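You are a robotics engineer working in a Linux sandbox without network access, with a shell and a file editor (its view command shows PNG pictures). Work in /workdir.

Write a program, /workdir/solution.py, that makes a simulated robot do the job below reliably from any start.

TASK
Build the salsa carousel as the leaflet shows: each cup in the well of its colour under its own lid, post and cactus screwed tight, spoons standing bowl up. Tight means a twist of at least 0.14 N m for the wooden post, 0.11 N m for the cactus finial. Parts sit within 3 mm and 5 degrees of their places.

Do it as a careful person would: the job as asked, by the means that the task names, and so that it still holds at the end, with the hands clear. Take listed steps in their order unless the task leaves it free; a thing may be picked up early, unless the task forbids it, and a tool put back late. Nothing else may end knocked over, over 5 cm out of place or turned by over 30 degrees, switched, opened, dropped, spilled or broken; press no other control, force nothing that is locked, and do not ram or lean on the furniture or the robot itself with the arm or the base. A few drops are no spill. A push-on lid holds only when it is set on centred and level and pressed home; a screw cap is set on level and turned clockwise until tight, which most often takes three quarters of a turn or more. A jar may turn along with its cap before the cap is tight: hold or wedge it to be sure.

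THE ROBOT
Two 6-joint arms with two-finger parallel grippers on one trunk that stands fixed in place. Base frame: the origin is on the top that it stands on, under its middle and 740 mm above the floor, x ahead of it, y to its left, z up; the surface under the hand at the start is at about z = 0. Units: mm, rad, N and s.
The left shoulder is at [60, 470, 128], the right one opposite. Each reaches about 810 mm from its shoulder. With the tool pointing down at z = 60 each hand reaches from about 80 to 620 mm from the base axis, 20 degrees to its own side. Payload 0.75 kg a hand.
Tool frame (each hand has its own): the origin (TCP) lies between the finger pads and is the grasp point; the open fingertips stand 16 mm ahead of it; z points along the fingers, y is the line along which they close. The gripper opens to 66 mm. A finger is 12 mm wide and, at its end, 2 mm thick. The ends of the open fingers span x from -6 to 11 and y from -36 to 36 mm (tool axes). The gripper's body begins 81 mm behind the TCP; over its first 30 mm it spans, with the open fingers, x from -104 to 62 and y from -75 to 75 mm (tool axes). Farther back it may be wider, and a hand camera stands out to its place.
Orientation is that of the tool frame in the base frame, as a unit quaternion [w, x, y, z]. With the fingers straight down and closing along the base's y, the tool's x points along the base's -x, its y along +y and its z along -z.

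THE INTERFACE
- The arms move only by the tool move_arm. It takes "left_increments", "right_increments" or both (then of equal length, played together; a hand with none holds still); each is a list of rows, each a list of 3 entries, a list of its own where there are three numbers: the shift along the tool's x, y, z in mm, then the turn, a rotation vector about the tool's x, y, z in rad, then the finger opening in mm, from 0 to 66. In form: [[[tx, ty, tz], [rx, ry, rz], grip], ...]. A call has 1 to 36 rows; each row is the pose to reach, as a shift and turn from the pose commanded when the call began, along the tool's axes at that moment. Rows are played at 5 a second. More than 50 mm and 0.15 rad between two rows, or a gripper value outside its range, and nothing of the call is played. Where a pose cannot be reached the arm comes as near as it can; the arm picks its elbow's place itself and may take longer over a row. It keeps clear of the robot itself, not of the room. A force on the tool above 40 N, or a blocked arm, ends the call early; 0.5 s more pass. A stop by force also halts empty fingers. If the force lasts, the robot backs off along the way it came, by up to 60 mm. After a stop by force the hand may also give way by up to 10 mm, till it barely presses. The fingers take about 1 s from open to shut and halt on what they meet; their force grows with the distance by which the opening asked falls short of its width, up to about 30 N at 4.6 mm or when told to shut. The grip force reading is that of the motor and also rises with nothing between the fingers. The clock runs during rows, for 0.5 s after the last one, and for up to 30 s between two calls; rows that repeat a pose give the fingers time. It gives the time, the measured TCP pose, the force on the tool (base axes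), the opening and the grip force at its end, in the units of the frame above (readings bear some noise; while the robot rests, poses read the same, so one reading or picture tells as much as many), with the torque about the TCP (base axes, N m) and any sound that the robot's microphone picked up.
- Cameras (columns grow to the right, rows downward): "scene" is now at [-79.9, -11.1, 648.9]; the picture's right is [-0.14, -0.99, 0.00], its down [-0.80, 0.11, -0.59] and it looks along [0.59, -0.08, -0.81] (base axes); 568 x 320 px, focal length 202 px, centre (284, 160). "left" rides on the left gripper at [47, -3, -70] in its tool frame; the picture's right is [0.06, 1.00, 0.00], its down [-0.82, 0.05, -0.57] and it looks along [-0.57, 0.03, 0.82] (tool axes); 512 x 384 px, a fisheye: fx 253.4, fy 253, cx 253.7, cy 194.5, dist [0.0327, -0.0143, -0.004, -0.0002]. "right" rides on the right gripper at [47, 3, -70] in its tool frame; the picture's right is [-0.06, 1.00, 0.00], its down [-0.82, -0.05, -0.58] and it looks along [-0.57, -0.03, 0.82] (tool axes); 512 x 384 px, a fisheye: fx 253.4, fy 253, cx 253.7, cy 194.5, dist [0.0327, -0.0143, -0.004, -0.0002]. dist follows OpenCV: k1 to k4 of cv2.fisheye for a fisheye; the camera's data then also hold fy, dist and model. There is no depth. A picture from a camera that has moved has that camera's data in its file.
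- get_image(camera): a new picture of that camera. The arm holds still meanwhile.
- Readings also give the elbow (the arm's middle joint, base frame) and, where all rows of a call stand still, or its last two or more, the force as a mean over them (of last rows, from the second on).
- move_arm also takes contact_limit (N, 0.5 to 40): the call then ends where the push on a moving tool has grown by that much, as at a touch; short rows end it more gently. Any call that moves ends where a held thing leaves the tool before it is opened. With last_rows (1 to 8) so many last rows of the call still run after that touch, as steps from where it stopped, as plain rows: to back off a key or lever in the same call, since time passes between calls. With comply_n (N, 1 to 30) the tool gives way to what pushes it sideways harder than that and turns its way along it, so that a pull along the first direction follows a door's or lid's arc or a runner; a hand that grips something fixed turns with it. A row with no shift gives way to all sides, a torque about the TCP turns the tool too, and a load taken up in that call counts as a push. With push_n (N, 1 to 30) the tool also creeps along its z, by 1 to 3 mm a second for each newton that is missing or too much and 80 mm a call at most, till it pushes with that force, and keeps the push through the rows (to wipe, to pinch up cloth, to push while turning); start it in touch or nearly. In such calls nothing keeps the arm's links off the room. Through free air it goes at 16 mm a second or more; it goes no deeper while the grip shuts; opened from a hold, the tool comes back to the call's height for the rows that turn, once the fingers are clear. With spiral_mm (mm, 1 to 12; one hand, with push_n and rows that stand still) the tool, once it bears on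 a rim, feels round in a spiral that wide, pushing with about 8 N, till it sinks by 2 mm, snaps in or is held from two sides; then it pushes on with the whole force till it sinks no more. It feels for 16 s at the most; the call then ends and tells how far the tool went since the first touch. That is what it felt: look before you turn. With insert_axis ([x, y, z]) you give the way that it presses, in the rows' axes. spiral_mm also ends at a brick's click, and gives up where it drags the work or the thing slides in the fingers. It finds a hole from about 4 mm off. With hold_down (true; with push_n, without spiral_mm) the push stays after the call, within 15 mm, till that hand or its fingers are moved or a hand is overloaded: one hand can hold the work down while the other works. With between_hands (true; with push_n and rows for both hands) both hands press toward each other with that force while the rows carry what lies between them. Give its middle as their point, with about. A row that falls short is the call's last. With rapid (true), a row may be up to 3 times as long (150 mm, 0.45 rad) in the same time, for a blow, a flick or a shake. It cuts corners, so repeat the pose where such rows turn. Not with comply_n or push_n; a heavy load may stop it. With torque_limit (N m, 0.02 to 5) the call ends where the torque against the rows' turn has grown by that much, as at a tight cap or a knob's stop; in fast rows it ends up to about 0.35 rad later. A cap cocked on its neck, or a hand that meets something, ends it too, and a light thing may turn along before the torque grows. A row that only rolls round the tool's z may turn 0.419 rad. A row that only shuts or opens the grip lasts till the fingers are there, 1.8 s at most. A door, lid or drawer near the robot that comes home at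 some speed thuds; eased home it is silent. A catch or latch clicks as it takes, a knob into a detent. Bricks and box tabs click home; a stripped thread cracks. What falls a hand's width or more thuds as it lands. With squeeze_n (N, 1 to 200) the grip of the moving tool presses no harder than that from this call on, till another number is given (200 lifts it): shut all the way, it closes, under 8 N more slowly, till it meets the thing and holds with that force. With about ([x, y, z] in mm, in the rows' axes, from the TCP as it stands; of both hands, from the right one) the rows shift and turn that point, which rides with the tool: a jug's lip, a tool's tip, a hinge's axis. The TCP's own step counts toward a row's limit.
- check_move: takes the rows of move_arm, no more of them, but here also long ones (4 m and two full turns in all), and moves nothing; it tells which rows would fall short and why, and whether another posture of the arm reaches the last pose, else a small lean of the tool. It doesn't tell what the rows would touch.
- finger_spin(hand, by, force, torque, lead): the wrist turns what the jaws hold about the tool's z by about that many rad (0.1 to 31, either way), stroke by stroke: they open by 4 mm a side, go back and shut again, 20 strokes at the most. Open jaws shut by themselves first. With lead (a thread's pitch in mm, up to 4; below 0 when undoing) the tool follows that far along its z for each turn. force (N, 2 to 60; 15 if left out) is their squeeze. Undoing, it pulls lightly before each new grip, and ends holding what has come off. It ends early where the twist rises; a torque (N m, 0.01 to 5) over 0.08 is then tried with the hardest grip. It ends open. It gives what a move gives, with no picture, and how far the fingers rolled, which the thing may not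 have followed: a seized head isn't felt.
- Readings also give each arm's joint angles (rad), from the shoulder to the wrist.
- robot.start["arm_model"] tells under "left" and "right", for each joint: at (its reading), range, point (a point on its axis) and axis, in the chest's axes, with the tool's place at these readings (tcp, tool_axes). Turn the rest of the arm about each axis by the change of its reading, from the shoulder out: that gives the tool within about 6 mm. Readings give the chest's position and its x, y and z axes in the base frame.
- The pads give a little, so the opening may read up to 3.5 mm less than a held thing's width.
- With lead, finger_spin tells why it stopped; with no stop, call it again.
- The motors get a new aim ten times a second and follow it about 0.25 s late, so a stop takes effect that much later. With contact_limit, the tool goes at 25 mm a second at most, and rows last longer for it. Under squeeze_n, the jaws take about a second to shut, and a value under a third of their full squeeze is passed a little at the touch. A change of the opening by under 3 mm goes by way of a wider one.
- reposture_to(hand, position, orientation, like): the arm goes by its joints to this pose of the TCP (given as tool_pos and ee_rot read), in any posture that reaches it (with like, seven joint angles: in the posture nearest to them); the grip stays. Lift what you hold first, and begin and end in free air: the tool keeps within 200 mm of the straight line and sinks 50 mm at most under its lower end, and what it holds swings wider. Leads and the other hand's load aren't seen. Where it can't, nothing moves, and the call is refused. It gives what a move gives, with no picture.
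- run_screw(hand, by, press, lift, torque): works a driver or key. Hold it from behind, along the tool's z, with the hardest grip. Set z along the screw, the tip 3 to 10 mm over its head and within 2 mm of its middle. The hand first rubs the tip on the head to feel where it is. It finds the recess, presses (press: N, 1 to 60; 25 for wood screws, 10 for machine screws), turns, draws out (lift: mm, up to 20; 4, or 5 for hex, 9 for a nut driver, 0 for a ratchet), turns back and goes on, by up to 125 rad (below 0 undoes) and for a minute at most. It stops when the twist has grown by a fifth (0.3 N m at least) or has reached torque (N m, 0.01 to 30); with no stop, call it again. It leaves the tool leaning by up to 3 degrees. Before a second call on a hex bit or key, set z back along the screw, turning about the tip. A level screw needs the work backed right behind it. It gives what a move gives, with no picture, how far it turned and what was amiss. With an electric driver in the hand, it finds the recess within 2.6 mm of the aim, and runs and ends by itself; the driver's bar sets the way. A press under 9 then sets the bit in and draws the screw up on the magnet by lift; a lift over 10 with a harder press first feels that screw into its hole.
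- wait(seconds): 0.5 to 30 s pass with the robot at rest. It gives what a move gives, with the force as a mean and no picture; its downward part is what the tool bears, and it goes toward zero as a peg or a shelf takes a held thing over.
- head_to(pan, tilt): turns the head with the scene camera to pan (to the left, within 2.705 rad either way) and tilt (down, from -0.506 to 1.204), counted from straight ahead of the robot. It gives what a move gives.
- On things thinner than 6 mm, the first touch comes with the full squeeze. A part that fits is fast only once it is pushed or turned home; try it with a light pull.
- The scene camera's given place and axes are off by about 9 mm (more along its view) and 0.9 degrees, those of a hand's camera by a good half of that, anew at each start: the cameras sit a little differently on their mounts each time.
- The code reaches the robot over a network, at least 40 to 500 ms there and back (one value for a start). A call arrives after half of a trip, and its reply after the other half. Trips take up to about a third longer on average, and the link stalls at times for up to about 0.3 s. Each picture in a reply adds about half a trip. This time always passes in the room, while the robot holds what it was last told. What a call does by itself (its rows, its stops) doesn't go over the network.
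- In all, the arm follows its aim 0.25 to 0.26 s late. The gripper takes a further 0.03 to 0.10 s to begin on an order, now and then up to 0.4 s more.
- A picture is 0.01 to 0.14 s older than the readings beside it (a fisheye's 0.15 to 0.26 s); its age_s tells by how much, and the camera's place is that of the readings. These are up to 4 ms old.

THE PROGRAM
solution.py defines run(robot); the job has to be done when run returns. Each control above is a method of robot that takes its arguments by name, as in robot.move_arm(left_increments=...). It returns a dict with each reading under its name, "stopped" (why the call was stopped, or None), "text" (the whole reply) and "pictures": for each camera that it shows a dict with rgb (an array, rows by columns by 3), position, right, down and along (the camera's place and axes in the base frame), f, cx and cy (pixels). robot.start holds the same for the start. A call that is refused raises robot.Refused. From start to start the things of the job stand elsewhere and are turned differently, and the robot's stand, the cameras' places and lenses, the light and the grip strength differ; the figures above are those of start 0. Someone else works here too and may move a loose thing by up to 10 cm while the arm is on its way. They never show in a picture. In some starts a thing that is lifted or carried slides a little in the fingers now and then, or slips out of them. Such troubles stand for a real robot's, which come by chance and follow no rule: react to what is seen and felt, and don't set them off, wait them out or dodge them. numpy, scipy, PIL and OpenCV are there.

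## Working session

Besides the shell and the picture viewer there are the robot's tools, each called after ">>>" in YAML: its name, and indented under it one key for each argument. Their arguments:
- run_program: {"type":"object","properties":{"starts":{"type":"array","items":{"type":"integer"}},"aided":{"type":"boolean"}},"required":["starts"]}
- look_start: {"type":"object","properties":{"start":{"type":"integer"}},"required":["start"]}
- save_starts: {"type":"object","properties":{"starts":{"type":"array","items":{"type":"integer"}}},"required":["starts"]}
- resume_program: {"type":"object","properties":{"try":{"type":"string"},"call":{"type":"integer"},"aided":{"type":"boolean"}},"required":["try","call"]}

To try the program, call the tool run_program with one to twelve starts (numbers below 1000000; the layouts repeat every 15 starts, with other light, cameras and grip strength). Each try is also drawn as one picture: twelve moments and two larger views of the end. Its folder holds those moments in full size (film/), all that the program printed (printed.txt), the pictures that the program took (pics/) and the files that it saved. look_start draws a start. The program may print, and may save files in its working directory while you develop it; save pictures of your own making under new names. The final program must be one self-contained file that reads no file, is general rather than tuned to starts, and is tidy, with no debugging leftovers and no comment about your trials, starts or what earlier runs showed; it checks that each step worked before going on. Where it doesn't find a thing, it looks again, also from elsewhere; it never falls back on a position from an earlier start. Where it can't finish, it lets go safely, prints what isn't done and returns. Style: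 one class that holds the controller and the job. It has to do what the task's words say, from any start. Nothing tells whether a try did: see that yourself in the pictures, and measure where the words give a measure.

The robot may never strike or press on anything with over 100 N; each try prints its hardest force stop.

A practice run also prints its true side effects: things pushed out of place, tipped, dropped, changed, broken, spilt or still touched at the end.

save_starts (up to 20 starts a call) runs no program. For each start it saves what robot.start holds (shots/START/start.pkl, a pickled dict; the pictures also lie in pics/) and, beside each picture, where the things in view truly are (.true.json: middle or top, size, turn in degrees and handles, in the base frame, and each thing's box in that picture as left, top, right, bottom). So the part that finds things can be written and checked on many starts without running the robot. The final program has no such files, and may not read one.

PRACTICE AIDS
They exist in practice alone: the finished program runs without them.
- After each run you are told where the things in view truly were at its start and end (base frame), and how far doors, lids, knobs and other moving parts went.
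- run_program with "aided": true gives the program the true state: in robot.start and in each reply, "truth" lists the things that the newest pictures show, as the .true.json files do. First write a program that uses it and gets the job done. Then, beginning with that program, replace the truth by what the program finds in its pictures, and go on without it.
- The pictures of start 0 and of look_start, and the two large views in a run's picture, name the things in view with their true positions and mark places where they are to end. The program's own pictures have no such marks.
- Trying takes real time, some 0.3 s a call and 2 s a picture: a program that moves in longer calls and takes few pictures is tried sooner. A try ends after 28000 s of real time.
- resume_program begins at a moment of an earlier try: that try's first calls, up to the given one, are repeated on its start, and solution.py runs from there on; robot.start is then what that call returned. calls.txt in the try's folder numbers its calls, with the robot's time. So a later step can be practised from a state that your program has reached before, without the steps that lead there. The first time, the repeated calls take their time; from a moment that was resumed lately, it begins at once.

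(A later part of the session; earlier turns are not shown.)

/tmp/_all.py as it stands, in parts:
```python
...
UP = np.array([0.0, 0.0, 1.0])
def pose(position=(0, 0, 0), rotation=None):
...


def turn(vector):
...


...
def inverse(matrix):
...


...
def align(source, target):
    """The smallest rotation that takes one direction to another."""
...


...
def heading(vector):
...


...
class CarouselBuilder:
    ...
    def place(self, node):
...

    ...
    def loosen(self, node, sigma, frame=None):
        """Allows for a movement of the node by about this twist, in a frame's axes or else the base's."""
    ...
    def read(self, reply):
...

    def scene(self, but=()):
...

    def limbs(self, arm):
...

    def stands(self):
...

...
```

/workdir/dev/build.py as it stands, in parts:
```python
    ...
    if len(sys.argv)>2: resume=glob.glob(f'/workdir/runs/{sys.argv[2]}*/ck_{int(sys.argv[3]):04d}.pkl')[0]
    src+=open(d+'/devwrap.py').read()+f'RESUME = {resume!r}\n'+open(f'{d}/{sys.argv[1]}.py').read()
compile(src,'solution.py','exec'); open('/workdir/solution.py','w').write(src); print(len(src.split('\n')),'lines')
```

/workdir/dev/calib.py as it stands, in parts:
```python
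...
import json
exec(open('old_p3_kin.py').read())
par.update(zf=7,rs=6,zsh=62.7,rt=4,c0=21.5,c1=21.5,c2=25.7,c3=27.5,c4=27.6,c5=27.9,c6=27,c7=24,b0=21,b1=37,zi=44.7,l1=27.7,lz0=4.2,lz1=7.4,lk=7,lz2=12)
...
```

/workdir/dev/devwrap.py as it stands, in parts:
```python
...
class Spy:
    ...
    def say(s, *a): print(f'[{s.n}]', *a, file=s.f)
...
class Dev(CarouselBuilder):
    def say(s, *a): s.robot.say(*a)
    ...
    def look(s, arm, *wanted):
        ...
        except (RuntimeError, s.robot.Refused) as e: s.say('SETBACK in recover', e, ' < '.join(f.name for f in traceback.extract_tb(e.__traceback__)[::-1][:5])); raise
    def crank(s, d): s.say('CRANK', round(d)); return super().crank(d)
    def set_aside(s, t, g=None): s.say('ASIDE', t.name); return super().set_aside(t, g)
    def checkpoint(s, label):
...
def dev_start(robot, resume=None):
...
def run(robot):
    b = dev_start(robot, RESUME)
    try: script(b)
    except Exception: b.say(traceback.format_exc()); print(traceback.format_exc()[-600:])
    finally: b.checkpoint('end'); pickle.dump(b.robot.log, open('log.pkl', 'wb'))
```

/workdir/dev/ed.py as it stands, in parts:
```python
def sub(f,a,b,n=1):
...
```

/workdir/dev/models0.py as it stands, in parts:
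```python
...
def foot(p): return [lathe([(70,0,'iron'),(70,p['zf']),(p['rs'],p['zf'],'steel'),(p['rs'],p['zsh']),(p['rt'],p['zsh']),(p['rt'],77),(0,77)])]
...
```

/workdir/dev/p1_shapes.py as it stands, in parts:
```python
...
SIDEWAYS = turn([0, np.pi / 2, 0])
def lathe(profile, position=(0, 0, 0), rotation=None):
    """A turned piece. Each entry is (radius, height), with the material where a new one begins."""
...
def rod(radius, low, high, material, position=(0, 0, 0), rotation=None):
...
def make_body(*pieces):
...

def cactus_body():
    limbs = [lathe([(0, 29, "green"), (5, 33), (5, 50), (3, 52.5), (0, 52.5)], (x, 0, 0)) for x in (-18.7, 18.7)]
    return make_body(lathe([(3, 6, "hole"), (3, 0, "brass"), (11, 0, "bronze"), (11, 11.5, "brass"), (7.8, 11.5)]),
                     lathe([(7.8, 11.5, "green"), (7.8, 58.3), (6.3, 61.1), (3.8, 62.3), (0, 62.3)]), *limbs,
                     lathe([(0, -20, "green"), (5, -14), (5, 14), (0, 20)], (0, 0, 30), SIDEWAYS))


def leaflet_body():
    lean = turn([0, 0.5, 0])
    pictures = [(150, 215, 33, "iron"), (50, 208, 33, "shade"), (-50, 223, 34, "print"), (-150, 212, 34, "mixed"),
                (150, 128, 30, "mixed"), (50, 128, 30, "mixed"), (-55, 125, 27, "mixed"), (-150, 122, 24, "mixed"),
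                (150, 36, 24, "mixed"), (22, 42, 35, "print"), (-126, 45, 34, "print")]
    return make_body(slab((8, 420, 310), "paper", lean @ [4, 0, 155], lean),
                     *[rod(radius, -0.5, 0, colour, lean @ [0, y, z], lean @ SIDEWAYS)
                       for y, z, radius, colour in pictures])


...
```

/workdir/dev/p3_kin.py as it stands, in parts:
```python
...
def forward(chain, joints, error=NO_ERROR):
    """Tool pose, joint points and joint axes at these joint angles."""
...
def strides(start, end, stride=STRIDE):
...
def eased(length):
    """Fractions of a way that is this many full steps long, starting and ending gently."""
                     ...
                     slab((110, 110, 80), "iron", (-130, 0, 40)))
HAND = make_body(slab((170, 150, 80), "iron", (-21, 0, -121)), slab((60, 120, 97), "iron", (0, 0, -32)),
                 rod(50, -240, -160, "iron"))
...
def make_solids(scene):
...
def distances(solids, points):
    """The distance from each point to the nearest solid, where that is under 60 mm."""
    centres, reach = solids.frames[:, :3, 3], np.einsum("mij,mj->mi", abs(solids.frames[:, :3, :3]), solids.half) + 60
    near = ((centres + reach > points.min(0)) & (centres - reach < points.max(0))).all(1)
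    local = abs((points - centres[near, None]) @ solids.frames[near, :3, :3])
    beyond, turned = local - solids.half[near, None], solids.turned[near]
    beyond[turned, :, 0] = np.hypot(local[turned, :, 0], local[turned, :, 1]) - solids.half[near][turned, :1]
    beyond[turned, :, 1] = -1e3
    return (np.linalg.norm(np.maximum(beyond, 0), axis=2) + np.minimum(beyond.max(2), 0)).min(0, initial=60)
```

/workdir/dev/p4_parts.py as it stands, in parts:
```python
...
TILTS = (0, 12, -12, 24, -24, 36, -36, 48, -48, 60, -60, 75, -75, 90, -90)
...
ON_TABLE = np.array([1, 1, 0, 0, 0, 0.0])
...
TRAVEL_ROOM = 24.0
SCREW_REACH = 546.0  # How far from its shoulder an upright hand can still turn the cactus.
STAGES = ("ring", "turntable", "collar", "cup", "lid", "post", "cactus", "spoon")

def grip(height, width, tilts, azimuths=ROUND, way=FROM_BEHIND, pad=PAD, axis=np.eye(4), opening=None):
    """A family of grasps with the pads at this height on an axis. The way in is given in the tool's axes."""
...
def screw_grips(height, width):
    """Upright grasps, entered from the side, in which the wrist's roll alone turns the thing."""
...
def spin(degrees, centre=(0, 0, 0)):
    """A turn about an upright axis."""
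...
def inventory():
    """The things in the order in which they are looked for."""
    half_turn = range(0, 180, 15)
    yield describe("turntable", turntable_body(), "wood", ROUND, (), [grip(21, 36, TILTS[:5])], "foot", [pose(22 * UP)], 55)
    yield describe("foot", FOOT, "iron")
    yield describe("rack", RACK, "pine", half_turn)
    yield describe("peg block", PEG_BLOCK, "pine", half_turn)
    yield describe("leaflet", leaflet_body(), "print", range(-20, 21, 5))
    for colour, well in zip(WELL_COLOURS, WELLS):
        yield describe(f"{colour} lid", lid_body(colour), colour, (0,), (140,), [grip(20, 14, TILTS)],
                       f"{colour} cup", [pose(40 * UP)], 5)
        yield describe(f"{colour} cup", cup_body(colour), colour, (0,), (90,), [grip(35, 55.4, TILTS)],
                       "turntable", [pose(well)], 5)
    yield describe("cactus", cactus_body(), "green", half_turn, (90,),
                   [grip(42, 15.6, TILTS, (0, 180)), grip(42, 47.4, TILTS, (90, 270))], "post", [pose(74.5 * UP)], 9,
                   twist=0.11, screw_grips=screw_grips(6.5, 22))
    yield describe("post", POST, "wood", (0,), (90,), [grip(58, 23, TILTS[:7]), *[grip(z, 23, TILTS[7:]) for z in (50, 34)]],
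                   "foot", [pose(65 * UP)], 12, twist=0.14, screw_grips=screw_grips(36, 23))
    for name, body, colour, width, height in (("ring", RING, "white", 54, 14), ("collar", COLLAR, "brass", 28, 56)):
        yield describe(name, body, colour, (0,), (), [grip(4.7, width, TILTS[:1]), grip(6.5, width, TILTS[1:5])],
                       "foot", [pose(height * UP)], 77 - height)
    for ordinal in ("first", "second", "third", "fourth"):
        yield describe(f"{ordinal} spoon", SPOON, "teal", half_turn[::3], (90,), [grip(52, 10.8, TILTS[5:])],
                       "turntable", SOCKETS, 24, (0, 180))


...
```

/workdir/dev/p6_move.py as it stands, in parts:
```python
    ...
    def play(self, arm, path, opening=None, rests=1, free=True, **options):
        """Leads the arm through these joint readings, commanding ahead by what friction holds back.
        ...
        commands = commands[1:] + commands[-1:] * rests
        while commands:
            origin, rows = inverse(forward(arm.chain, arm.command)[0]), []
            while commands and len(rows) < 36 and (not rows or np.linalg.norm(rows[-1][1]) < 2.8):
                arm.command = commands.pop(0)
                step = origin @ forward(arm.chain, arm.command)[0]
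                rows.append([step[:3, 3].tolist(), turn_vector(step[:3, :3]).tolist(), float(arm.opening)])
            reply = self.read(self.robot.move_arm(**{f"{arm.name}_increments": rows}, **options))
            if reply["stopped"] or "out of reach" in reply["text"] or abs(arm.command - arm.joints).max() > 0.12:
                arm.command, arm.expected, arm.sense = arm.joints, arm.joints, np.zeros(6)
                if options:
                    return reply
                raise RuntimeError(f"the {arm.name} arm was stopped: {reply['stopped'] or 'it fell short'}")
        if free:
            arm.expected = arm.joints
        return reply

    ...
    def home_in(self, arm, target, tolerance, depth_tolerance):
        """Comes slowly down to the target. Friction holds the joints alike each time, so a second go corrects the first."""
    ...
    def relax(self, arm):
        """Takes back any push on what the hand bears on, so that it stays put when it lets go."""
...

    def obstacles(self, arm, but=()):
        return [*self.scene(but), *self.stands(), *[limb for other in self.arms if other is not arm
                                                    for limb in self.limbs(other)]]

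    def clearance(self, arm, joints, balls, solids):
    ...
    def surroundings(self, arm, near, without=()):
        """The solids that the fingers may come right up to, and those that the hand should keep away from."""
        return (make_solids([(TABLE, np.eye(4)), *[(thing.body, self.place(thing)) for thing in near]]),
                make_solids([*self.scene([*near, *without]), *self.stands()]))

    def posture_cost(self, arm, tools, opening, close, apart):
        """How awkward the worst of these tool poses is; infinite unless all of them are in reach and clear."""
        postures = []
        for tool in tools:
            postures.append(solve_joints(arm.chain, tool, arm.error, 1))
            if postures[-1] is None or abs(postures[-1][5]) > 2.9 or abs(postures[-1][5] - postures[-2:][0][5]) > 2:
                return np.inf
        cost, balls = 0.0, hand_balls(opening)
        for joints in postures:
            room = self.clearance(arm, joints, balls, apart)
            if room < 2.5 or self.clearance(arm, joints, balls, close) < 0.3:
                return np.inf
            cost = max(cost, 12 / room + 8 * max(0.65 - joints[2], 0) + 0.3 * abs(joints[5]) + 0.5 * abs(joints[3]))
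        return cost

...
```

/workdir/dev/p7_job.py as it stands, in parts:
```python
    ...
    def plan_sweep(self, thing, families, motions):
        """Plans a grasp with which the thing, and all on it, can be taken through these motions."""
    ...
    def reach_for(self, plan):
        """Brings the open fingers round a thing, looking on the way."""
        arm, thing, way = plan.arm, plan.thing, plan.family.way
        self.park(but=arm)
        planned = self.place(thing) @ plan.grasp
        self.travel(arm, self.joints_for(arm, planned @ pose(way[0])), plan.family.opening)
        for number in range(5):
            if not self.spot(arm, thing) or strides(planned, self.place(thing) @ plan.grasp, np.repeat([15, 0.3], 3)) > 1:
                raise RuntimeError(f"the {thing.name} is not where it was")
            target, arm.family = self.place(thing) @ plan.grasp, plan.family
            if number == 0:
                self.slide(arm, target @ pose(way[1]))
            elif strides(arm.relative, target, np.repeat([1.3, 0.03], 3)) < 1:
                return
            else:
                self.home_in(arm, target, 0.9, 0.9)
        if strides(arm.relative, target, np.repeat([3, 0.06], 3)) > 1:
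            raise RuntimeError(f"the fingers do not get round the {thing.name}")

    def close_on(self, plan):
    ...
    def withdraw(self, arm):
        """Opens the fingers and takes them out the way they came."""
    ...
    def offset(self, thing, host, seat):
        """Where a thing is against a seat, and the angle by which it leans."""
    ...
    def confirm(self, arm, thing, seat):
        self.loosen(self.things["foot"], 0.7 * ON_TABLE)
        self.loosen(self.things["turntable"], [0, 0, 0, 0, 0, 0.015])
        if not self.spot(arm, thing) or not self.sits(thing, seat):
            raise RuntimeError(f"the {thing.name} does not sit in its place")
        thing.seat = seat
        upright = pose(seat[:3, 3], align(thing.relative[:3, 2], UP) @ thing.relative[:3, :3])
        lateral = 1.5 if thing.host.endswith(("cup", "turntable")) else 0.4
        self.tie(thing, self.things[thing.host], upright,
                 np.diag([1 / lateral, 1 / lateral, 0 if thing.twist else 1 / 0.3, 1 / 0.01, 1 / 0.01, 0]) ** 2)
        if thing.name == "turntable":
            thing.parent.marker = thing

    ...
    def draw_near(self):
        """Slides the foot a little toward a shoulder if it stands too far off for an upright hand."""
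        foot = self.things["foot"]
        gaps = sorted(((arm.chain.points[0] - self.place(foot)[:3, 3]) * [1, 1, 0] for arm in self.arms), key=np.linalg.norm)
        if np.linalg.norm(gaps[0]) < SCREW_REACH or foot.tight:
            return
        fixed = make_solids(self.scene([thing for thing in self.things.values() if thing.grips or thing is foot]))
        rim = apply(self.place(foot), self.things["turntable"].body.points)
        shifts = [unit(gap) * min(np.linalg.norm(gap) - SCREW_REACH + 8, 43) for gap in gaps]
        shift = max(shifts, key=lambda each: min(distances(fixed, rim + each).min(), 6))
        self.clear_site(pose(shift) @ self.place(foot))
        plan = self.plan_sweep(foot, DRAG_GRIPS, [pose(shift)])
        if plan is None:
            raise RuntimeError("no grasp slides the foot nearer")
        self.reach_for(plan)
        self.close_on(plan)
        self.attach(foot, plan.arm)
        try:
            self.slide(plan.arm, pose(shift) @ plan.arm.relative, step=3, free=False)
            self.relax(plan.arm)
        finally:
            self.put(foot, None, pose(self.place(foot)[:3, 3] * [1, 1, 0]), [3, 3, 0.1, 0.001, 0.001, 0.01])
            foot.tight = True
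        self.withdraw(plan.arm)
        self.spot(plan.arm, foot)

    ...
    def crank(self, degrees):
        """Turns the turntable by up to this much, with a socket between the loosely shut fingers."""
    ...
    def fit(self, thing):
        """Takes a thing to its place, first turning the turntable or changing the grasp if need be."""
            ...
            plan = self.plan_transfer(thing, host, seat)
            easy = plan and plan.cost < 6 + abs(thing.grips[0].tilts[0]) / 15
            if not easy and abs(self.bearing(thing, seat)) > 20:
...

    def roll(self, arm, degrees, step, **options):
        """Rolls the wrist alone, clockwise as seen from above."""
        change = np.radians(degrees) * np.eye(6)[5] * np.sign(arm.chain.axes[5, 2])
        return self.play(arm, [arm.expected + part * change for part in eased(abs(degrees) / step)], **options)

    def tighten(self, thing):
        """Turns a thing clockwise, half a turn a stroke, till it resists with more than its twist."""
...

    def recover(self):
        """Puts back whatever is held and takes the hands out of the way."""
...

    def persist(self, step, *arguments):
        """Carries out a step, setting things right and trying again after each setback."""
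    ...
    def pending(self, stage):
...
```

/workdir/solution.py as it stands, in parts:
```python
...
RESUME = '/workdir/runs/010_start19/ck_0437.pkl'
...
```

```bash
cd /workdir/dev; python3 - <<'E'
from ed import sub
import re
s=open('p1_shapes.py').read()
a=s.index('def cactus_body():'); b=s.index('def leaflet_body():')
s=s[:a]+'''def cactus_body():
    def stem(radius, low, high, x):
        return lathe([(0, low, "green"), (radius, low), (radius, high - 3), (radius - 0.9, high - 0.9),
                      (radius - 3, high), (0, high)], (x, 0, 0))

    bends = [rod(5, -1.5, 8.6, "green", (14 * side, 0, 30), turn([0, side * np.pi / 4, 0])) for side in (-1, 1)]
    return make_body(lathe([(3, 6, "hole"), (3, 0, "brass"), (11, 0, "bronze"), (11, 11, "brass"), (7.9, 11)]),
                     stem(7.9, 11, 62, 0), stem(5, 33.5, 53, -19), stem(5, 33.5, 53, 19), *bends,
                     rod(5, -15.5, 15.5, "green", (0, 0, 30), SIDEWAYS))


'''+s[b:]
open('p1_shapes.py','w').write(s)
sub('p3_kin.py','where that is under 60 mm."""','where that is under 80 mm."""')
sub('p3_kin.py','solids.half) + 60','solids.half) + 80')
sub('p3_kin.py','initial=60','initial=80')
sub('p3_kin.py','HAND = make_body(','SHOULDER_ROOM = make_body(rod(75, 90, 230, "iron"))\nHAND = make_body(')
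sub('p4_parts.py','[grip(42, 15.6, TILTS, (0, 180)), grip(42, 47.4, TILTS, (90, 270))]','[grip(42, 15.8, TILTS, (0, 180)), grip(42, 48, TILTS, (90, 270))]')
sub('p4_parts.py','screw_grips(6.5, 22)','screw_grips(18, 15.8)')
sub('p4_parts.py','SCREW_REACH = 546.0','SCREW_REACH = 525.0')
sub('p4_parts.py','STAGES =','WRIST_FRICTION = 0.1  # At most this much of the twist that is read, in N m, is not on the thread.\nSTAGES =')
sub('p6_move.py','''            if reply["stopped"] or "out of reach" in reply["text"] or abs(arm.command - arm.joints).max() > 0.12:
''','''            behind = strides(*[forward(arm.chain, joints)[0] for joints in (arm.command, arm.joints)])
            if reply["stopped"] or "out of reach" in reply["text"] or behind > 1.3:
''')
sub('p6_move.py','''    def obstacles(self, arm, but=()):
        return [*self.scene(but), *self.stands(), *[limb for other in self.arms if other is not arm
                                                    for limb in self.limbs(other)]]
''','''    def fixtures(self):
        return self.stands() + [(SHOULDER_ROOM, pose(arm.chain.points[0] * [1, 1, 0])) for arm in self.arms]

    def obstacles(self, arm, but=()):
        return [*self.scene(but), *self.fixtures(), *[limb for other in self.arms if other is not arm
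                                                      for limb in self.limbs(other)]]
''')
sub('p6_move.py','make_solids([*self.scene([*near, *without]), *self.stands()]))','make_solids([*self.scene([*near, *without]), *self.fixtures()]))')
sub('p6_move.py','''            cost = max(cost, 12 / room + 8 * max(0.65 - joints[2], 0) + 0.3 * abs(joints[5]) + 0.5 * abs(joints[3]))''','''            strain = max(0.65 - joints[2], joints[2] - 2.35, 0)
            cost = max(cost, 12 / room + 8 * strain + 0.3 * abs(joints[5]) + 0.5 * abs(joints[3]))''')
sub('p7_job.py','''            elif strides(arm.relative, target, np.repeat([1.3, 0.03], 3)) < 1:
                return
            else:
                self.home_in(arm, target, 0.9, 0.9)''','''            elif strides(arm.relative, target, np.repeat([1.2 + 0.3 * number, 0.035], 3)) < 1:
                return
            else:
                self.home_in(arm, target, 1.1, 1.1)''')
sub('p7_job.py','''        thing.seat = seat
        upright =''','''        self.settle(thing, seat)

    def settle(self, thing, seat):
        """Takes into the estimate that a seat holds its thing centred and upright."""
        thing.seat = seat
        upright =''')
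sub('p7_job.py','plan.cost < 6 +','plan.cost < 5.5 +')
sub('p7_job.py','''        """Slides the foot a little toward''','''        """Slides the foot toward''')
sub('p7_job.py',''' < SCREW_REACH or foot.tight:''',''' < SCREW_REACH:''')
sub('p7_job.py','min(np.linalg.norm(gap) - SCREW_REACH + 8, 43) for gap in gaps]','(np.linalg.norm(gap) - SCREW_REACH + 12) for gap in gaps]')
sub('p7_job.py','min(distances(fixed, rim + each).min(), 6))','min(distances(fixed, rim + each).min(), 6) - np.linalg.norm(each) / 20)')
sub('p7_job.py','''            foot.tight = True\n''','')
s=open('p7_job.py').read()
a=s.index('    def tighten(self, thing):'); b=s.index('    def recover(self):')
s=s[:a]+'''    def stroke(self, arm, degrees, twist):
        """Turns what is gripped clockwise by up to this much. Tells whether it resisted with more than the twist."""
        torque = f"{arm.name}_wrist_torque"
        for _ in range(2):
            reply = self.roll(arm, degrees / 2, 6, free=False, torque_limit=twist)
            if reply["stopped"] or reply[torque][2] > twist + 0.03:
                readings = [0.0]
                for _ in range(7):
                    readings.append(self.roll(arm, 1.3, 1, free=False)[torque][2])
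                    if np.mean(readings[-2:]) > twist + WRIST_FRICTION:
                        return True
                break
        return False

    def square_up(self, plan, start):
        """Rolls the open fingers back for a stroke and centres them on the thing. Gives the degrees of roll left."""
        arm, thing = plan.arm, plan.thing
        back = np.degrees((arm.joints[5] - start) * np.sign(arm.chain.axes[5, 2]))
        askew = np.degrees(heading((inverse(self.place(thing)) @ arm.relative)[:3, 0]))
        ahead = (askew + back + 8) % 180 - 8 if len(thing.yaws) > 1 else 0
        self.roll(arm, ahead - back, 20)
        local = (inverse(self.place(thing)) @ arm.relative)[:3, :3]
        self.home_in(arm, self.place(thing) @ pose(plan.grasp[:3, 3], align(local[:, 2], -UP) @ local), 1.7, 2.2)
        return 180 - ahead

    def tighten(self, thing):
        """Screws a thing down, half a turn a stroke, till it resists with more than its twist."""
        centre, host = self.place(thing)[:3, 3], self.things[thing.host]
        plan = self.plan_sweep(thing, thing.screw_grips, [spin(-degrees, centre) for degrees in range(30, 181, 30)])
        if plan is None:
            raise RuntimeError(f"no grasp turns the {thing.name}")
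        self.reach_for(plan)
        arm, start = plan.arm, plan.arm.joints[5]
        for _ in range(18):
            degrees = self.square_up(plan, start)
            self.close_on(plan)
            before = arm.joints[5]
            resists = self.stroke(arm, degrees, thing.twist)
            jammed = resists and self.offset(thing, host, thing.seat)[0][2] > 4.5
            if jammed:
                self.roll(arm, -np.degrees(abs(arm.joints[5] - start)), 6)
            self.relax(arm)
            thing.relative = thing.relative @ spin(np.degrees((before - arm.joints[5]) * np.sign(arm.chain.axes[5, 2])))
            self.loosen(thing, [0.1, 0.1, 0.7, 0.003, 0.003, 0.06 + 0.1 * resists])
            self.loosen(self.things["foot"], 0.3 * ON_TABLE)
            self.play(arm, [], plan.family.opening, rests=4)
            self.look(arm, thing)
            self.settle(thing, thing.seat)
            if resists and not jammed:
                thing.tight = True
                return self.withdraw(arm)
        raise RuntimeError(f"the {thing.name} does not get tight")

'''+s[b:]
open('p7_job.py','w').write(s)
sub('p6_move.py','for part in eased(abs(degrees) / step)], **options)\n\n    def home_in','for part in eased(abs(degrees) / step)], **options)\n\n    def home_in')
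sub('p7_job.py','for part in eased(abs(degrees) / step)], **options)','for part in eased(abs(degrees) / step + 0.01)], **options)')
sub('devwrap.py','''    b = dev_start(robot, RESUME)
''','''    global RESUME
    if robot.start['t'] < 1: RESUME = None
    b = dev_start(robot, RESUME)
''')
sub('devwrap.py',"    def crank(s, d)","    def stroke(s, a, d, t): r = super().stroke(a, d, t); s.say('STROKE', round(d), r); return r\n    def settle(s, t, seat): o = s.offset(t, s.things[t.host], seat); s.say('SETTLE', t.name, o[0], round(np.degrees(o[1]), 1)); return super().settle(t, seat)\n    def crank(s, d)")
E
cat > s3.py <<'E'
def script(b):
    if RESUME is None:
        b.persist(b.prepare); b.checkpoint('prepared'); b.persist(b.tour); b.checkpoint('toured')
        for stage in STAGES[:3]:
            while b.pending(stage): b.persist(b.advance, stage); b.checkpoint(stage)
        return
    for stage in STAGES:
        while b.pending(stage): b.persist(b.advance, stage); b.checkpoint(stage)
E
cat ed.py; timeout 500 python3 mock.py 4 6 13 2>&1 | cut -c1-900; python3 build.py s3 010_start19 437
```

```text
def sub(f,a,b,n=1):
    s=open(f).read(); assert s.count(a)>=1,(f,a); open(f,'w').write(s.replace(a,b) if n==0 else s.replace(a,b,n))
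4 OK 120 s cpu 583 s; (foot r12/1.7) riing:l0/3.1 tuble:l0/1.1 colar:l12/5.4 recup:r24/4.1 grcup:r24/3.3 blcup:r36/4.7 yecup:r12/2.2 relid:r0/1.6 yelid:r12/2.4 grlid:l0/0.9 bllid:r36/4.3 poost:l0/0.8 (post l0/2.3) catus:l12/1.8 (cact l0/1.7) fioon:r36/4.8 seoon:r36/4.9 thoon:r48/7.7 fooon:l48/7.6 []
6 OK 110 s cpu 573 s; riing:l0/0.8 tuble:l0/1.1 colar:l12/5.6 recup:r12/2.3 grcup:r24/3.6 yecup:l12/1.9 blcup:r36/5.4 grlid:r24/3.4 yelid:r24/3.3 relid:l0/1.0 bllid:l36/3.3 poost:l0/1.4 (post l0/2.3) catus:l12/2.3 (cact l0/1.7) fioon:r36/5.1 seoon:r36/4.9 CRANK134 (turn l36/5.4) thoon:r36/4.0 fooon:l48/6.2 []
13 OK 95 s cpu 610 s; riing:l0/5.7 tuble:l12/2.3 colar:l12/5.9 blcup:r24/4.3 recup:l0/0.8 grcup:r12/3.1 yecup:r24/4.3 bllid:l0/0.8 grlid:r12/2.5 yelid:r24/3.3 relid:r36/4.3 poost:l0/0.8 (post l0/2.3) catus:l48/7.1 (cact l0/1.7) fioon:r36/4.7 seoon:r36/6.5 CRANK-128 (turn l12/4.0) thoon:r36/4.7 fooon:l36/4.7 []
1841 lines
```

>>> resume_program:
  try: "010_start19"
  call: 437
  aided: true

```text
start 19: the program ran to its end; ended at 2178 s after 402 calls; force stops 0; side effects: none; picture: runs/012_start19/film.png
truly, at the start (base frame, mm): carousel foot middle [409.0, 6.0, 39.0], turned -170.0 degrees; glide ring middle [267.0, 403.0, 4.0], turned -63.0 degrees; brass collar middle [312.0, 262.0, 4.0], turned -152.0 degrees; wooden turntable middle [124.0, 206.0, 17.0], turned -108.0 degrees; red salsa cup middle [204.0, -430.0, 23.0], turned 175.0 degrees; red cup lid middle [247.0, -106.0, 14.0], turned 117.0 degrees; yellow salsa cup middle [228.0, 6.0, 23.0], turned -141.0 degrees; yellow cup lid middle [322.0, -495.0, 14.0], turned -77.0 degrees; blue salsa cup middle [480.0, -382.0, 23.0], turned 23.0 degrees; blue cup lid middle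 [290.0, -254.0, 14.0], turned -171.0 degrees; green salsa cup middle [187.0, -214.0, 23.0], turned -169.0 degrees; green cup lid middle [119.0, -80.0, 14.0], turned 79.0 degrees; salsa spoon middle [375.0, -179.0, 66.0], turned -82.0 degrees; salsa spoon middle [382.0, -229.0, 66.0], turned -82.0 degrees; salsa spoon middle [389.0, -278.0, 66.0], turned -82.0 degrees; salsa spoon middle [396.0, -328.0, 66.0], turned -82.0 degrees
truly, at the end (base frame, mm): brass collar middle [393.0, 85.0, 60.0], turned -62.0 degrees; wooden turntable middle [393.0, 85.0, 39.0], turned 3.0 degrees; red salsa cup middle [444.0, 41.0, 55.0], turned -147.0 degrees; red cup lid middle [445.0, 42.0, 86.0], turned -27.0 degrees; yellow salsa cup middle [437.0, 135.0, 55.0], turned 59.0 degrees; yellow cup lid middle [436.0, 135.0, 86.0], turned 170.0 degrees; blue salsa cup middle [342.0, 128.0, 55.0], turned -141.0 degrees; blue cup lid middle [341.0, 128.0, 86.0], turned 43.0 degrees; green salsa cup middle [350.0, 34.0, 55.0], turned -42.0 degrees; green cup lid middle [351.0, 34.0, 86.0], turned 9.0 degrees; salsa spoon middle [399.0, -1.0, 90.0], turned 3.0 degrees; salsa spoon middle [307.0, 79.0, 90.0], turned -86.0 degrees; salsa spoon middle [479.0, 90.0, 90.0], turned 98.0 degrees; salsa spoon middle [387.0, 170.0, 90.0], turned 4.0 degrees; wooden post middle [393.0, 84.0, 107.0], turned -170.0 degrees; cactus finial middle [393.0, 84.0, 171.0], turned -153.0 degrees
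Setback: a pose is beyond the left arm.
Setback: a pose is beyond the left arm.
Setback: a pose is beyond the left arm.
```

>>> run_program:
  starts: [4,5,0,13]
  aided: true

```text
start 4: the program ran to its end; ended at 312 s after 136 calls; force stops 0; side effects: none; picture: runs/013_start4/film.png
truly, at the start (base frame, mm): carousel foot middle [409.0, 6.0, 39.0], turned -170.0 degrees; glide ring middle [267.0, 403.0, 4.0], turned -63.0 degrees; brass collar middle [312.0, 262.0, 4.0], turned -152.0 degrees; wooden turntable middle [124.0, 206.0, 17.0], turned -108.0 degrees; red salsa cup middle [204.0, -430.0, 23.0], turned 175.0 degrees; red cup lid middle [247.0, -106.0, 14.0], turned 117.0 degrees; yellow salsa cup middle [228.0, 6.0, 23.0], turned -141.0 degrees; yellow cup lid middle [322.0, -495.0, 14.0], turned -77.0 degrees; blue salsa cup middle [480.0, -382.0, 23.0], turned 23.0 degrees; blue cup lid middle [290.0, -254.0, 14.0], turned -171.0 degrees; green salsa cup middle [187.0, -214.0, 23.0], turned -169.0 degrees; green cup lid middle [119.0, -80.0, 14.0], turned 79.0 degrees; salsa spoon middle [375.0, -179.0, 66.0], turned -82.0 degrees; salsa spoon middle [382.0, -229.0, 66.0], turned -82.0 degrees; salsa spoon middle [389.0, -278.0, 66.0], turned -82.0 degrees; salsa spoon middle [396.0, -328.0, 66.0], turned -82.0 degrees
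truly, at the end (base frame, mm): carousel foot middle [371.0, 57.0, 39.0], turned -170.0 degrees; brass collar middle [370.0, 57.0, 60.0], turned -173.0 degrees; wooden turntable middle [371.0, 57.0, 39.0], turned -90.0 degrees; red salsa cup middle [204.0, -430.0, 23.0], turned 175.0 degrees; red cup lid middle [247.0, -106.0, 14.0], turned 117.0 degrees; yellow salsa cup middle [228.0, 6.0, 23.0], turned -141.0 degrees; yellow cup lid middle [322.0, -495.0, 14.0], turned -77.0 degrees; blue salsa cup middle [480.0, -382.0, 23.0], turned 23.0 degrees; blue cup lid middle [290.0, -254.0, 14.0], turned -171.0 degrees; green salsa cup middle [187.0, -214.0, 23.0], turned -169.0 degrees; green cup lid middle [119.0, -80.0, 14.0], turned 79.0 degrees; salsa spoon middle [375.0, -179.0, 66.0], turned -82.0 degrees; salsa spoon middle [382.0, -229.0, 66.0], turned -82.0 degrees; salsa spoon middle [389.0, -278.0, 66.0], turned -82.0 degrees; salsa spoon middle [396.0, -328.0, 66.0], turned -82.0 degrees; wooden post middle [333.0, 403.0, 42.0], turned -132.0 degrees
Setback: the fingers did not close on the ring.

start 5: the program ran to its end; ended at 381 s after 151 calls; force stops 0; side effects: none; picture: runs/013_start5/film.png
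truly, at the start (base frame, mm): carousel foot middle [310.0, 28.0, 39.0], turned -89.0 degrees; glide ring middle [399.0, 318.0, 4.0], turned -144.0 degrees; brass collar middle [254.0, 422.0, 4.0], turned -113.0 degrees; wooden turntable middle [126.0, 255.0, 17.0], turned 162.0 degrees; red salsa cup middle [235.0, -340.0, 23.0], turned 157.0 degrees; red cup lid middle [506.0, -357.0, 14.0], turned 151.0 degrees; yellow salsa cup middle [139.0, 36.0, 23.0], turned -120.0 degrees; yellow cup lid middle [23.0, -260.0, 14.0], turned 168.0 degrees; blue salsa cup middle [399.0, -438.0, 23.0], turned -165.0 degrees; blue cup lid middle [446.0, 56.0, 14.0], turned 81.0 degrees; green salsa cup middle [158.0, -114.0, 23.0], turned 77.0 degrees; green cup lid middle [200.0, -254.0, 14.0], turned -165.0 degrees; salsa spoon middle [344.0, -163.0, 66.0], turned -75.0 degrees; salsa spoon middle [357.0, -212.0, 66.0], turned -75.0 degrees; salsa spoon middle [370.0, -260.0, 66.0], turned -75.0 degrees; salsa spoon middle [382.0, -308.0, 66.0], turned -75.0 degrees
truly, at the end (base frame, mm): carousel foot middle [310.0, 28.0, 39.0], turned -89.0 degrees; brass collar middle [296.0, 470.0, 4.0], turned -113.0 degrees; wooden turntable middle [309.0, 28.0, 39.0], turned 149.0 degrees; red salsa cup middle [235.0, -340.0, 23.0], turned 157.0 degrees; red cup lid middle [506.0, -357.0, 14.0], turned 151.0 degrees; yellow salsa cup middle [139.0, 36.0, 23.0], turned -120.0 degrees; yellow cup lid middle [23.0, -260.0, 14.0], turned 168.0 degrees; blue salsa cup middle [399.0, -438.0, 23.0], turned -165.0 degrees; blue cup lid middle [446.0, 56.0, 14.0], turned 81.0 degrees; green salsa cup middle [158.0, -114.0, 23.0], turned 77.0 degrees; green cup lid middle [200.0, -254.0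, 14.0], turned -165.0 degrees; salsa spoon middle [344.0, -163.0, 66.0], turned -75.0 degrees; salsa spoon middle [357.0, -212.0, 66.0], turned -75.0 degrees; salsa spoon middle [370.0, -260.0, 66.0], turned -75.0 degrees; salsa spoon middle [382.0, -308.0, 66.0], turned -75.0 degrees; wooden post middle [475.0, 320.0, 12.0], turned -85.0 degrees
Setback: the collar is not in the hand as it should be.
Setback: the collar is not where it was.
Setback: the collar has swung too far in the hand.
Setback: the collar has swung too far in the hand.
cript(b)
         ~~~~~~^^^
  File "solution.py", line 1837, in script
    while b.pending(stage): b.persist(b.advance, stage); b.checkpoint(stage)
                            ~~~~~~~~~^^^^^^^^^^^^^^^^^^
  File "solution.py", line 1804, in persist
    return super().persist(logged, *a)
           ~~~~~~~~~~~~~~~^^^^^^^^^^^^
  File "solution.py", line 1702, in persist
    return step(*arguments)
  File "solution.py", line 1801, in logged
    if s.setbacks >= 4: raise KeyError('dev: enough setbacks')
                        ^^^^^^^^^^^^^^^^^^^^^^^^^^^^^^^^^^^^^^
KeyError: 'dev: enough setbacks'

start 0: the program ran to its end; ended at 855 s after 301 calls; force stops 0; side effects: none; picture: runs/013_start0/film.png
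truly, at the start (base frame, mm): carousel foot middle [268.0, 40.0, 39.0], turned 97.0 degrees; glide ring middle [393.0, 264.0, 4.0], turned -158.0 degrees; brass collar middle [331.0, 478.0, 4.0], turned -169.0 degrees; wooden turntable middle [172.0, 283.0, 17.0], turned 99.0 degrees; red salsa cup middle [95.0, -81.0, 23.0], turned 25.0 degrees; red cup lid middle [517.0, -318.0, 14.0], turned -129.0 degrees; yellow salsa cup middle [422.0, 46.0, 23.0], turned 105.0 degrees; yellow cup lid middle [131.0, -278.0, 14.0], turned -2.0 degrees; blue salsa cup middle [39.0, -251.0, 23.0], turned 28.0 degrees; blue cup lid middle [202.0, -159.0, 14.0], turned 60.0 degrees; green salsa cup middle [308.0, -225.0, 23.0], turned -127.0 degrees; green cup lid middle [246.0, -326.0, 14.0], turned -134.0 degrees; salsa spoon middle [441.0, -53.0, 66.0], turned -104.0 degrees; salsa spoon middle [429.0, -101.0, 66.0], turned -104.0 degrees; salsa spoon middle [416.0, -150.0, 66.0], turned -104.0 degrees; salsa spoon middle [404.0, -198.0, 66.0], turned -104.0 degrees
truly, at the end (base frame, mm): carousel foot middle [268.0, 40.0, 39.0], turned 97.0 degrees; glide ring middle [393.0, 264.0, 4.0], turned -158.0 degrees; brass collar middle [331.0, 478.0, 4.0], turned -169.0 degrees; wooden turntable middle [172.0, 283.0, 17.0], turned 99.0 degrees; red salsa cup middle [95.0, -81.0, 23.0], turned 25.0 degrees; red cup lid middle [517.0, -318.0, 14.0], turned -129.0 degrees; yellow salsa cup middle [422.0, 46.0, 23.0], turned 105.0 degrees; yellow cup lid middle [131.0, -278.0, 14.0], turned -2.0 degrees; blue salsa cup middle [39.0, -251.0, 23.0], turned 28.0 degrees; blue cup lid middle [202.0, -159.0, 14.0], turned 60.0 degrees; green salsa cup middle [308.0, -225.0, 23.0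], turned -127.0 degrees; green cup lid middle [246.0, -326.0, 14.0], turned -134.0 degrees; salsa spoon middle [441.0, -53.0, 66.0], turned -104.0 degrees; salsa spoon middle [429.0, -101.0, 66.0], turned -104.0 degrees; salsa spoon middle [416.0, -150.0, 66.0], turned -104.0 degrees; salsa spoon middle [404.0, -198.0, 66.0], turned -104.0 degrees
Setback: the first spoon cannot be found.
Setback: the first spoon cannot be found.
Setback: the first spoon cannot be found.
Setback: the first spoon cannot be found.
ile "solution.py", line 1835, in script
    b.persist(b.prepare); b.checkpoint('prepared'); b.persist(b.tour); b.checkpoint('toured')
                                                    ~~~~~~~~~^^^^^^^^
  File "solution.py", line 1804, in persist
    return super().persist(logged, *a)
           ~~~~~~~~~~~~~~~^^^^^^^^^^^^
  File "solution.py", line 1702, in persist
    return step(*arguments)
  File "solution.py", line 1801, in logged
    if s.setbacks >= 4: raise KeyError('dev: enough setbacks')
                        ^^^^^^^^^^^^^^^^^^^^^^^^^^^^^^^^^^^^^^
KeyError: 'dev: enough setbacks'

start 13: the program ran to its end; ended at 98 s after 31 calls; force stops 0; side effects: none; picture: runs/013_start13/film.png
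truly, at the start (base frame, mm): carousel foot middle [147.0, 132.0, 39.0], turned 118.0 degrees; glide ring middle [560.0, 341.0, 4.0], turned -49.0 degrees; brass collar middle [397.0, 590.0, 4.0], turned 17.0 degrees; wooden turntable middle [270.0, 422.0, 17.0], turned -173.0 degrees; red salsa cup middle [310.0, 55.0, 23.0], turned -92.0 degrees; red cup lid middle [171.0, -309.0, 14.0], turned -88.0 degrees; yellow salsa cup middle [60.0, -318.0, 23.0], turned -146.0 degrees; yellow cup lid middle [355.0, -430.0, 14.0], turned 59.0 degrees; blue salsa cup middle [205.0, -467.0, 23.0], turned 169.0 degrees; blue cup lid middle [180.0, -42.0, 14.0], turned 60.0 degrees; green salsa cup middle [271.0, -292.0, 23.0], turned -83.0 degrees; green cup lid middle [493.0, -260.0, 14.0], turned 106.0 degrees; salsa spoon middle [384.0, -125.0, 66.0], turned -101.0 degrees; salsa spoon middle [375.0, -174.0, 66.0], turned -101.0 degrees; salsa spoon middle [365.0, -223.0, 66.0], turned -101.0 degrees; salsa spoon middle [356.0, -272.0, 66.0], turned -101.0 degrees
truly, at the end (base frame, mm): carousel foot middle [147.0, 132.0, 39.0], turned 118.0 degrees; glide ring middle [560.0, 341.0, 4.0], turned -49.0 degrees; brass collar middle [397.0, 590.0, 4.0], turned 17.0 degrees; wooden turntable middle [270.0, 422.0, 17.0], turned -173.0 degrees; red salsa cup middle [310.0, 55.0, 23.0], turned -92.0 degrees; red cup lid middle [171.0, -309.0, 14.0], turned -88.0 degrees; yellow salsa cup middle [60.0, -318.0, 23.0], turned -146.0 degrees; yellow cup lid middle [355.0, -430.0, 14.0], turned 59.0 degrees; blue salsa cup middle [205.0, -467.0, 23.0], turned 169.0 degrees; blue cup lid middle [180.0, -42.0, 14.0], turned 60.0 degrees; green salsa cup middle [271.0, -292.0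, 23.0], turned -83.0 degrees; green cup lid middle [493.0, -260.0, 14.0], turned 106.0 degrees; salsa spoon middle [384.0, -125.0, 66.0], turned -101.0 degrees; salsa spoon middle [375.0, -174.0, 66.0], turned -101.0 degrees; salsa spoon middle [365.0, -223.0, 66.0], turned -101.0 degrees; salsa spoon middle [356.0, -272.0, 66.0], turned -101.0 degrees
Setback: there is no way to take the ring on.
Setback: there is no way to take the ring on.
Setback: there is no way to take the ring on.
Setback: there is no way to take the ring on.
cript(b)
         ~~~~~~^^^
  File "solution.py", line 1837, in script
    while b.pending(stage): b.persist(b.advance, stage); b.checkpoint(stage)
                            ~~~~~~~~~^^^^^^^^^^^^^^^^^^
  File "solution.py", line 1804, in persist
    return super().persist(logged, *a)
           ~~~~~~~~~~~~~~~^^^^^^^^^^^^
  File "solution.py", line 1702, in persist
    return step(*arguments)
  File "solution.py", line 1801, in logged
    if s.setbacks >= 4: raise KeyError('dev: enough setbacks')
                        ^^^^^^^^^^^^^^^^^^^^^^^^^^^^^^^^^^^^^^
KeyError: 'dev: enough setbacks'
```

```bash
cd /workdir/runs; grep "STROKE\|SETTLE\|SETBACK\|CHECKP\|SITS\|LOWERED\|CRANK\|PLAN" 012_start19/dev.txt | cut -c1-150 | paste -sd'|' | sed 's/np.float64//g' | fold -w 3000 | head -5; grep -B3 -A4 "STROKE.*True" 012_start19/dev.txt | cut -c1-150
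```

```text
[437] PLAN post ('left', (2.1), 0) cpu 1.9|[451] STROKE 180 False|[454] SETTLE post [0.5 0.1 6.1] 0.1|[460] STROKE 180 False|[463] SETTLE post [0.5 0.1 5.4] 0.2|[470] STROKE 180 False|[473] SETTLE post [0.6 0.  4.7] 0.2|[480] STROKE 180 False|[483] SETTLE post [0.7 0.  4.1] 0.2|[491] STROKE 180 False|[494] SETTLE post [0.7 0.1 3.6] 0.3|[501] STROKE 180 False|[504] SETTLE post [0.7 0.1 2.9] 0.3|[511] STROKE 180 False|[514] SETTLE post [0.7 0.1 2.2] 0.2|[524] STROKE 180 True|[527] SETTLE post [0.7 0.1 1.7] 0.3|[529] CHECKPOINT post t 1296.7 cpu 31 wall 454|[529] PLAN cactus ('left', (1.8), 12) cpu 0.7|[548] LOWERED cactus [ 0.8 -1.7  2.3] 0.6|[552] SITS cactus True [-0.4 -0.9  3.4] 0.2|[552] SETTLE cactus [-0.4 -0.9  3.4] 0.2|[552] PLAN cactus ('left', (1.8), 0) cpu 0.8|[562] STROKE 180 False|[565] SETTLE cactus [-0.4  0.1  5.3] 0.1|[570] STROKE 181 False|[573] SETTLE cactus [-0.4  0.1  4.9] 0.3|[579] STROKE 181 False|[582] SETTLE cactus [-0.3  0.   4.3] 0.3|[587] STROKE 181 False|[590] SETTLE cactus [-0.3  0.   3.9] 0.4|[595] STROKE 181 False|[598] SETTLE cactus [-0.3  0.   3.3] 0.4|[603] STROKE 181 False|[606] SETTLE cactus [-0.3  0.1  2.8] 0.4|[611] STROKE 181 False|[614] SETTLE cactus [-0.3  0.   2.2] 0.3|[619] STROKE 181 False|[622] SETTLE cactus [-0.3  0.1  1.9] 0.4|[630] STROKE 181 False|[633] SETTLE cactus [-0.3  0.1  1.2] 0.3|[638] STROKE 182 False|[641] SETTLE cactus [-0.2  0.1  0.7] 0.3|[648] STROKE 180 False|[651] SETTLE cactus [-0.2  0.2  0.1] 0.2|[665] STROKE 181 False|[668] SETTLE cactus [-0.2  0.1 -0.8] 0.0|[678] STROKE 173 True|[681] SETTLE cactus [-0.1  0.1 -0.5] 0.0|[683] CHECKPOINT cactus t 1739.0 cpu 78 wall 1125|[683] PLAN first spoon ('right', (4.9), 36) cpu 2.1|[703] LOWERED first spoon [-0.8  1.5 -1. ] 0.3|[707] SITS first spoon True [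 0.3  0.8 -1.7] 0.5|[707] SETTLE first spoon [ 0.3  0.8 -1.7] 0.5|[707] CHECKPOINT spoon t 1801.9 cpu 92 wall 1210|[707] PLAN second spoon ('right', (4.9), 36) cpu 1.9|[731] LOWERED second spoon [ 0.6  1.  -0. ] 0.2|[735] SITS second spoon True [ 0.6  1.5 -0.6] 0.9|[735] SETTLE second spoon [ 0.6  1.5 -0.6] 0.9|[735] CHECKPOINT spoon t 1871.0 cpu 109 wall 1302|[735] PLAN third spoon ('right', (8.8), 48) cpu 2.2|[735] CRANK -110|[735] PLAN turntable ('left', (7.1), 36) cpu 3.7|[744] SETBACK a pose is beyond the left arm joints_for < orbit < crank < crank < fit|[746] PLAN third spoon ('right', (9.1), 48) cpu 2.1|[746] CRANK -110|[746] PLAN turntable ('left', (6.8), 36) cpu 3.7|[753] SETBACK a pose is beyond the left arm joints_for < orbit < crank < crank < fit|[755] PLAN third spoon ('right', (9.5), 48) cpu 2.1|[755] CRANK -109|[755] PLAN turntable ('left', (9.2), 36) cpu 3.7|[755] PLAN turntable ('left', (8.0), 36) cpu 3.8|[764] SETBACK a pose is beyond the left arm joints_for < orbit < crank < crank < fit|[766] PLAN third spoon ('right', (11.2), 48) cpu 2.0|[766] CRANK -109|[766] PLAN turntable ('left', (10.0), 36) cpu 3.5|[766] PLAN turntable ('right', (6.6), 36) cpu 2.7|[780] PLAN third spoo
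n ('right', (5.5), 36) cpu 0.9|[801] LOWERED third spoon [ 0.  -0.1  0.4] 0.0|[805] SITS third spoon True [ 0.1 -0.7  1.2] 1.0|[805] SETTLE third spoon [ 0.1 -0.7  1.2] 1.0|[805] CHECKPOINT spoon t 2083.6 cpu 179 wall 1566|[805] PLAN fourth spoon None cpu 2.5|[805] CRANK -132|[805] PLAN turntable ('right', (6.8), 36) cpu 4.2|[816] PLAN fourth spoon ('right', (4.5), 36) cpu 2.5|[835] LOWERED fourth spoon [ 0.3  0.6 -1.2] 0.2|[839] SITS fourth spoon True [-0.2  0.1 -0.3] 0.4|[839] SETTLE fourth spoon [-0.2  0.1 -0.3] 0.4|[839] CHECKPOINT spoon t 2177.3 cpu 206 wall 1715|[839] CHECKPOINT end t 2177.3 cpu 206 wall 1715
[522]   play l 3 at [393.4  83.8 113.9] miss [-0.   0.   0.   0.  -0.   1.3] w 22.6 F [ 0.7 -0.9 -0.3] Tz 0.08 contact j5 -122.3 -123.7
[523]   play l 3 at [393.4  83.9 114. ] miss [-0.1  0.1  0.1 -0.  -0.   2.2] w 22.6 F [  8.7 -10.9   6.8] Tz 0.26 contact j5 -122.7 -125.0
[524]   play l 3 at [393.3  84.1 113.9] miss [-0.2  0.3  0.   0.  -0.   2. ] w 22.6 F [ 2.4 -3.6  2. ] Tz 0.24 contact j5 -124.2 -126.3
[524] STROKE 180 True
[525]   play l 2 at [393.4  84.  113.8] miss [ 0.1 -0.1 -0.1  0.   0.   0. ] w 22.7 F [-0.4  1.4 -1.3] Tz -0.03  j5 -124.2 -124.3
[526]   play l 0 at [393.6  83.9 114. ] miss [ 0.3 -0.1  0.2 -0.  -0.   0.4] w 61.9 F [-2.7  3.  -1.6] Tz -0.03  j5 -123.9 -124.3
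[527] look left ['post'] True turntable:0.70/0.2/0.2 post:0.72/0.8/0.1 green lid:1.00/0.4/0.4 blue lid:1.00/0.3/0.3 blue cup:0.90/1.1/0.7 red lid:1.00
[527] SETTLE post [0.7 0.1 1.7] 0.3
--
[676]   play l 3 at [391.8  84.4 170.2] miss [-0.2  0.1 -0.1  0.  -0.   2.4] w 14.5 F [ 5.1 -6.9  5.2] Tz 0.19 contact j5 65.9 63.4
[677]   play l 3 at [391.9  84.4 170.2] miss [-0.2  0.1 -0.1  0.  -0.   2.4] w 14.6 F [ 2.1 -2.3  0.7] Tz 0.23 contact j5 64.6 62.1
[678]   play l 3 at [392.   84.6 170.2] miss [-0.   0.3 -0.1  0.   0.   2.2] w 14.6 F [-0.7 -0.3  0.6] Tz 0.21 contact j5 63.1 60.8
[678] STROKE 173 True
[679]   play l 2 at [391.8  84.4 170.2] miss [-0.2 -0.2 -0.   0.  -0.   0.2] w 14.6 F [-4.4  4.2  0.2] Tz -0.05  j5 63.3 63.0
[680]   play l 0 at [392.   84.3 170.3] miss [ 0.2 -0.1  0.2 -0.  -0.   0.7] w 61.8 F [-3.2  2.9 -2.3] Tz 0.03  j5 64.0 63.0
[681] look left ['cactus'] True turntable:0.65/0.1/0.9 cactus:0.51/0.1/1.4 post:0.51/0.8/0.3 yellow lid:1.00/1.0/0.1 red lid:1.00/1.1/0.0 red cup:0.90
[681] SETTLE cactus [-0.1  0.1 -0.5] 0.0
```

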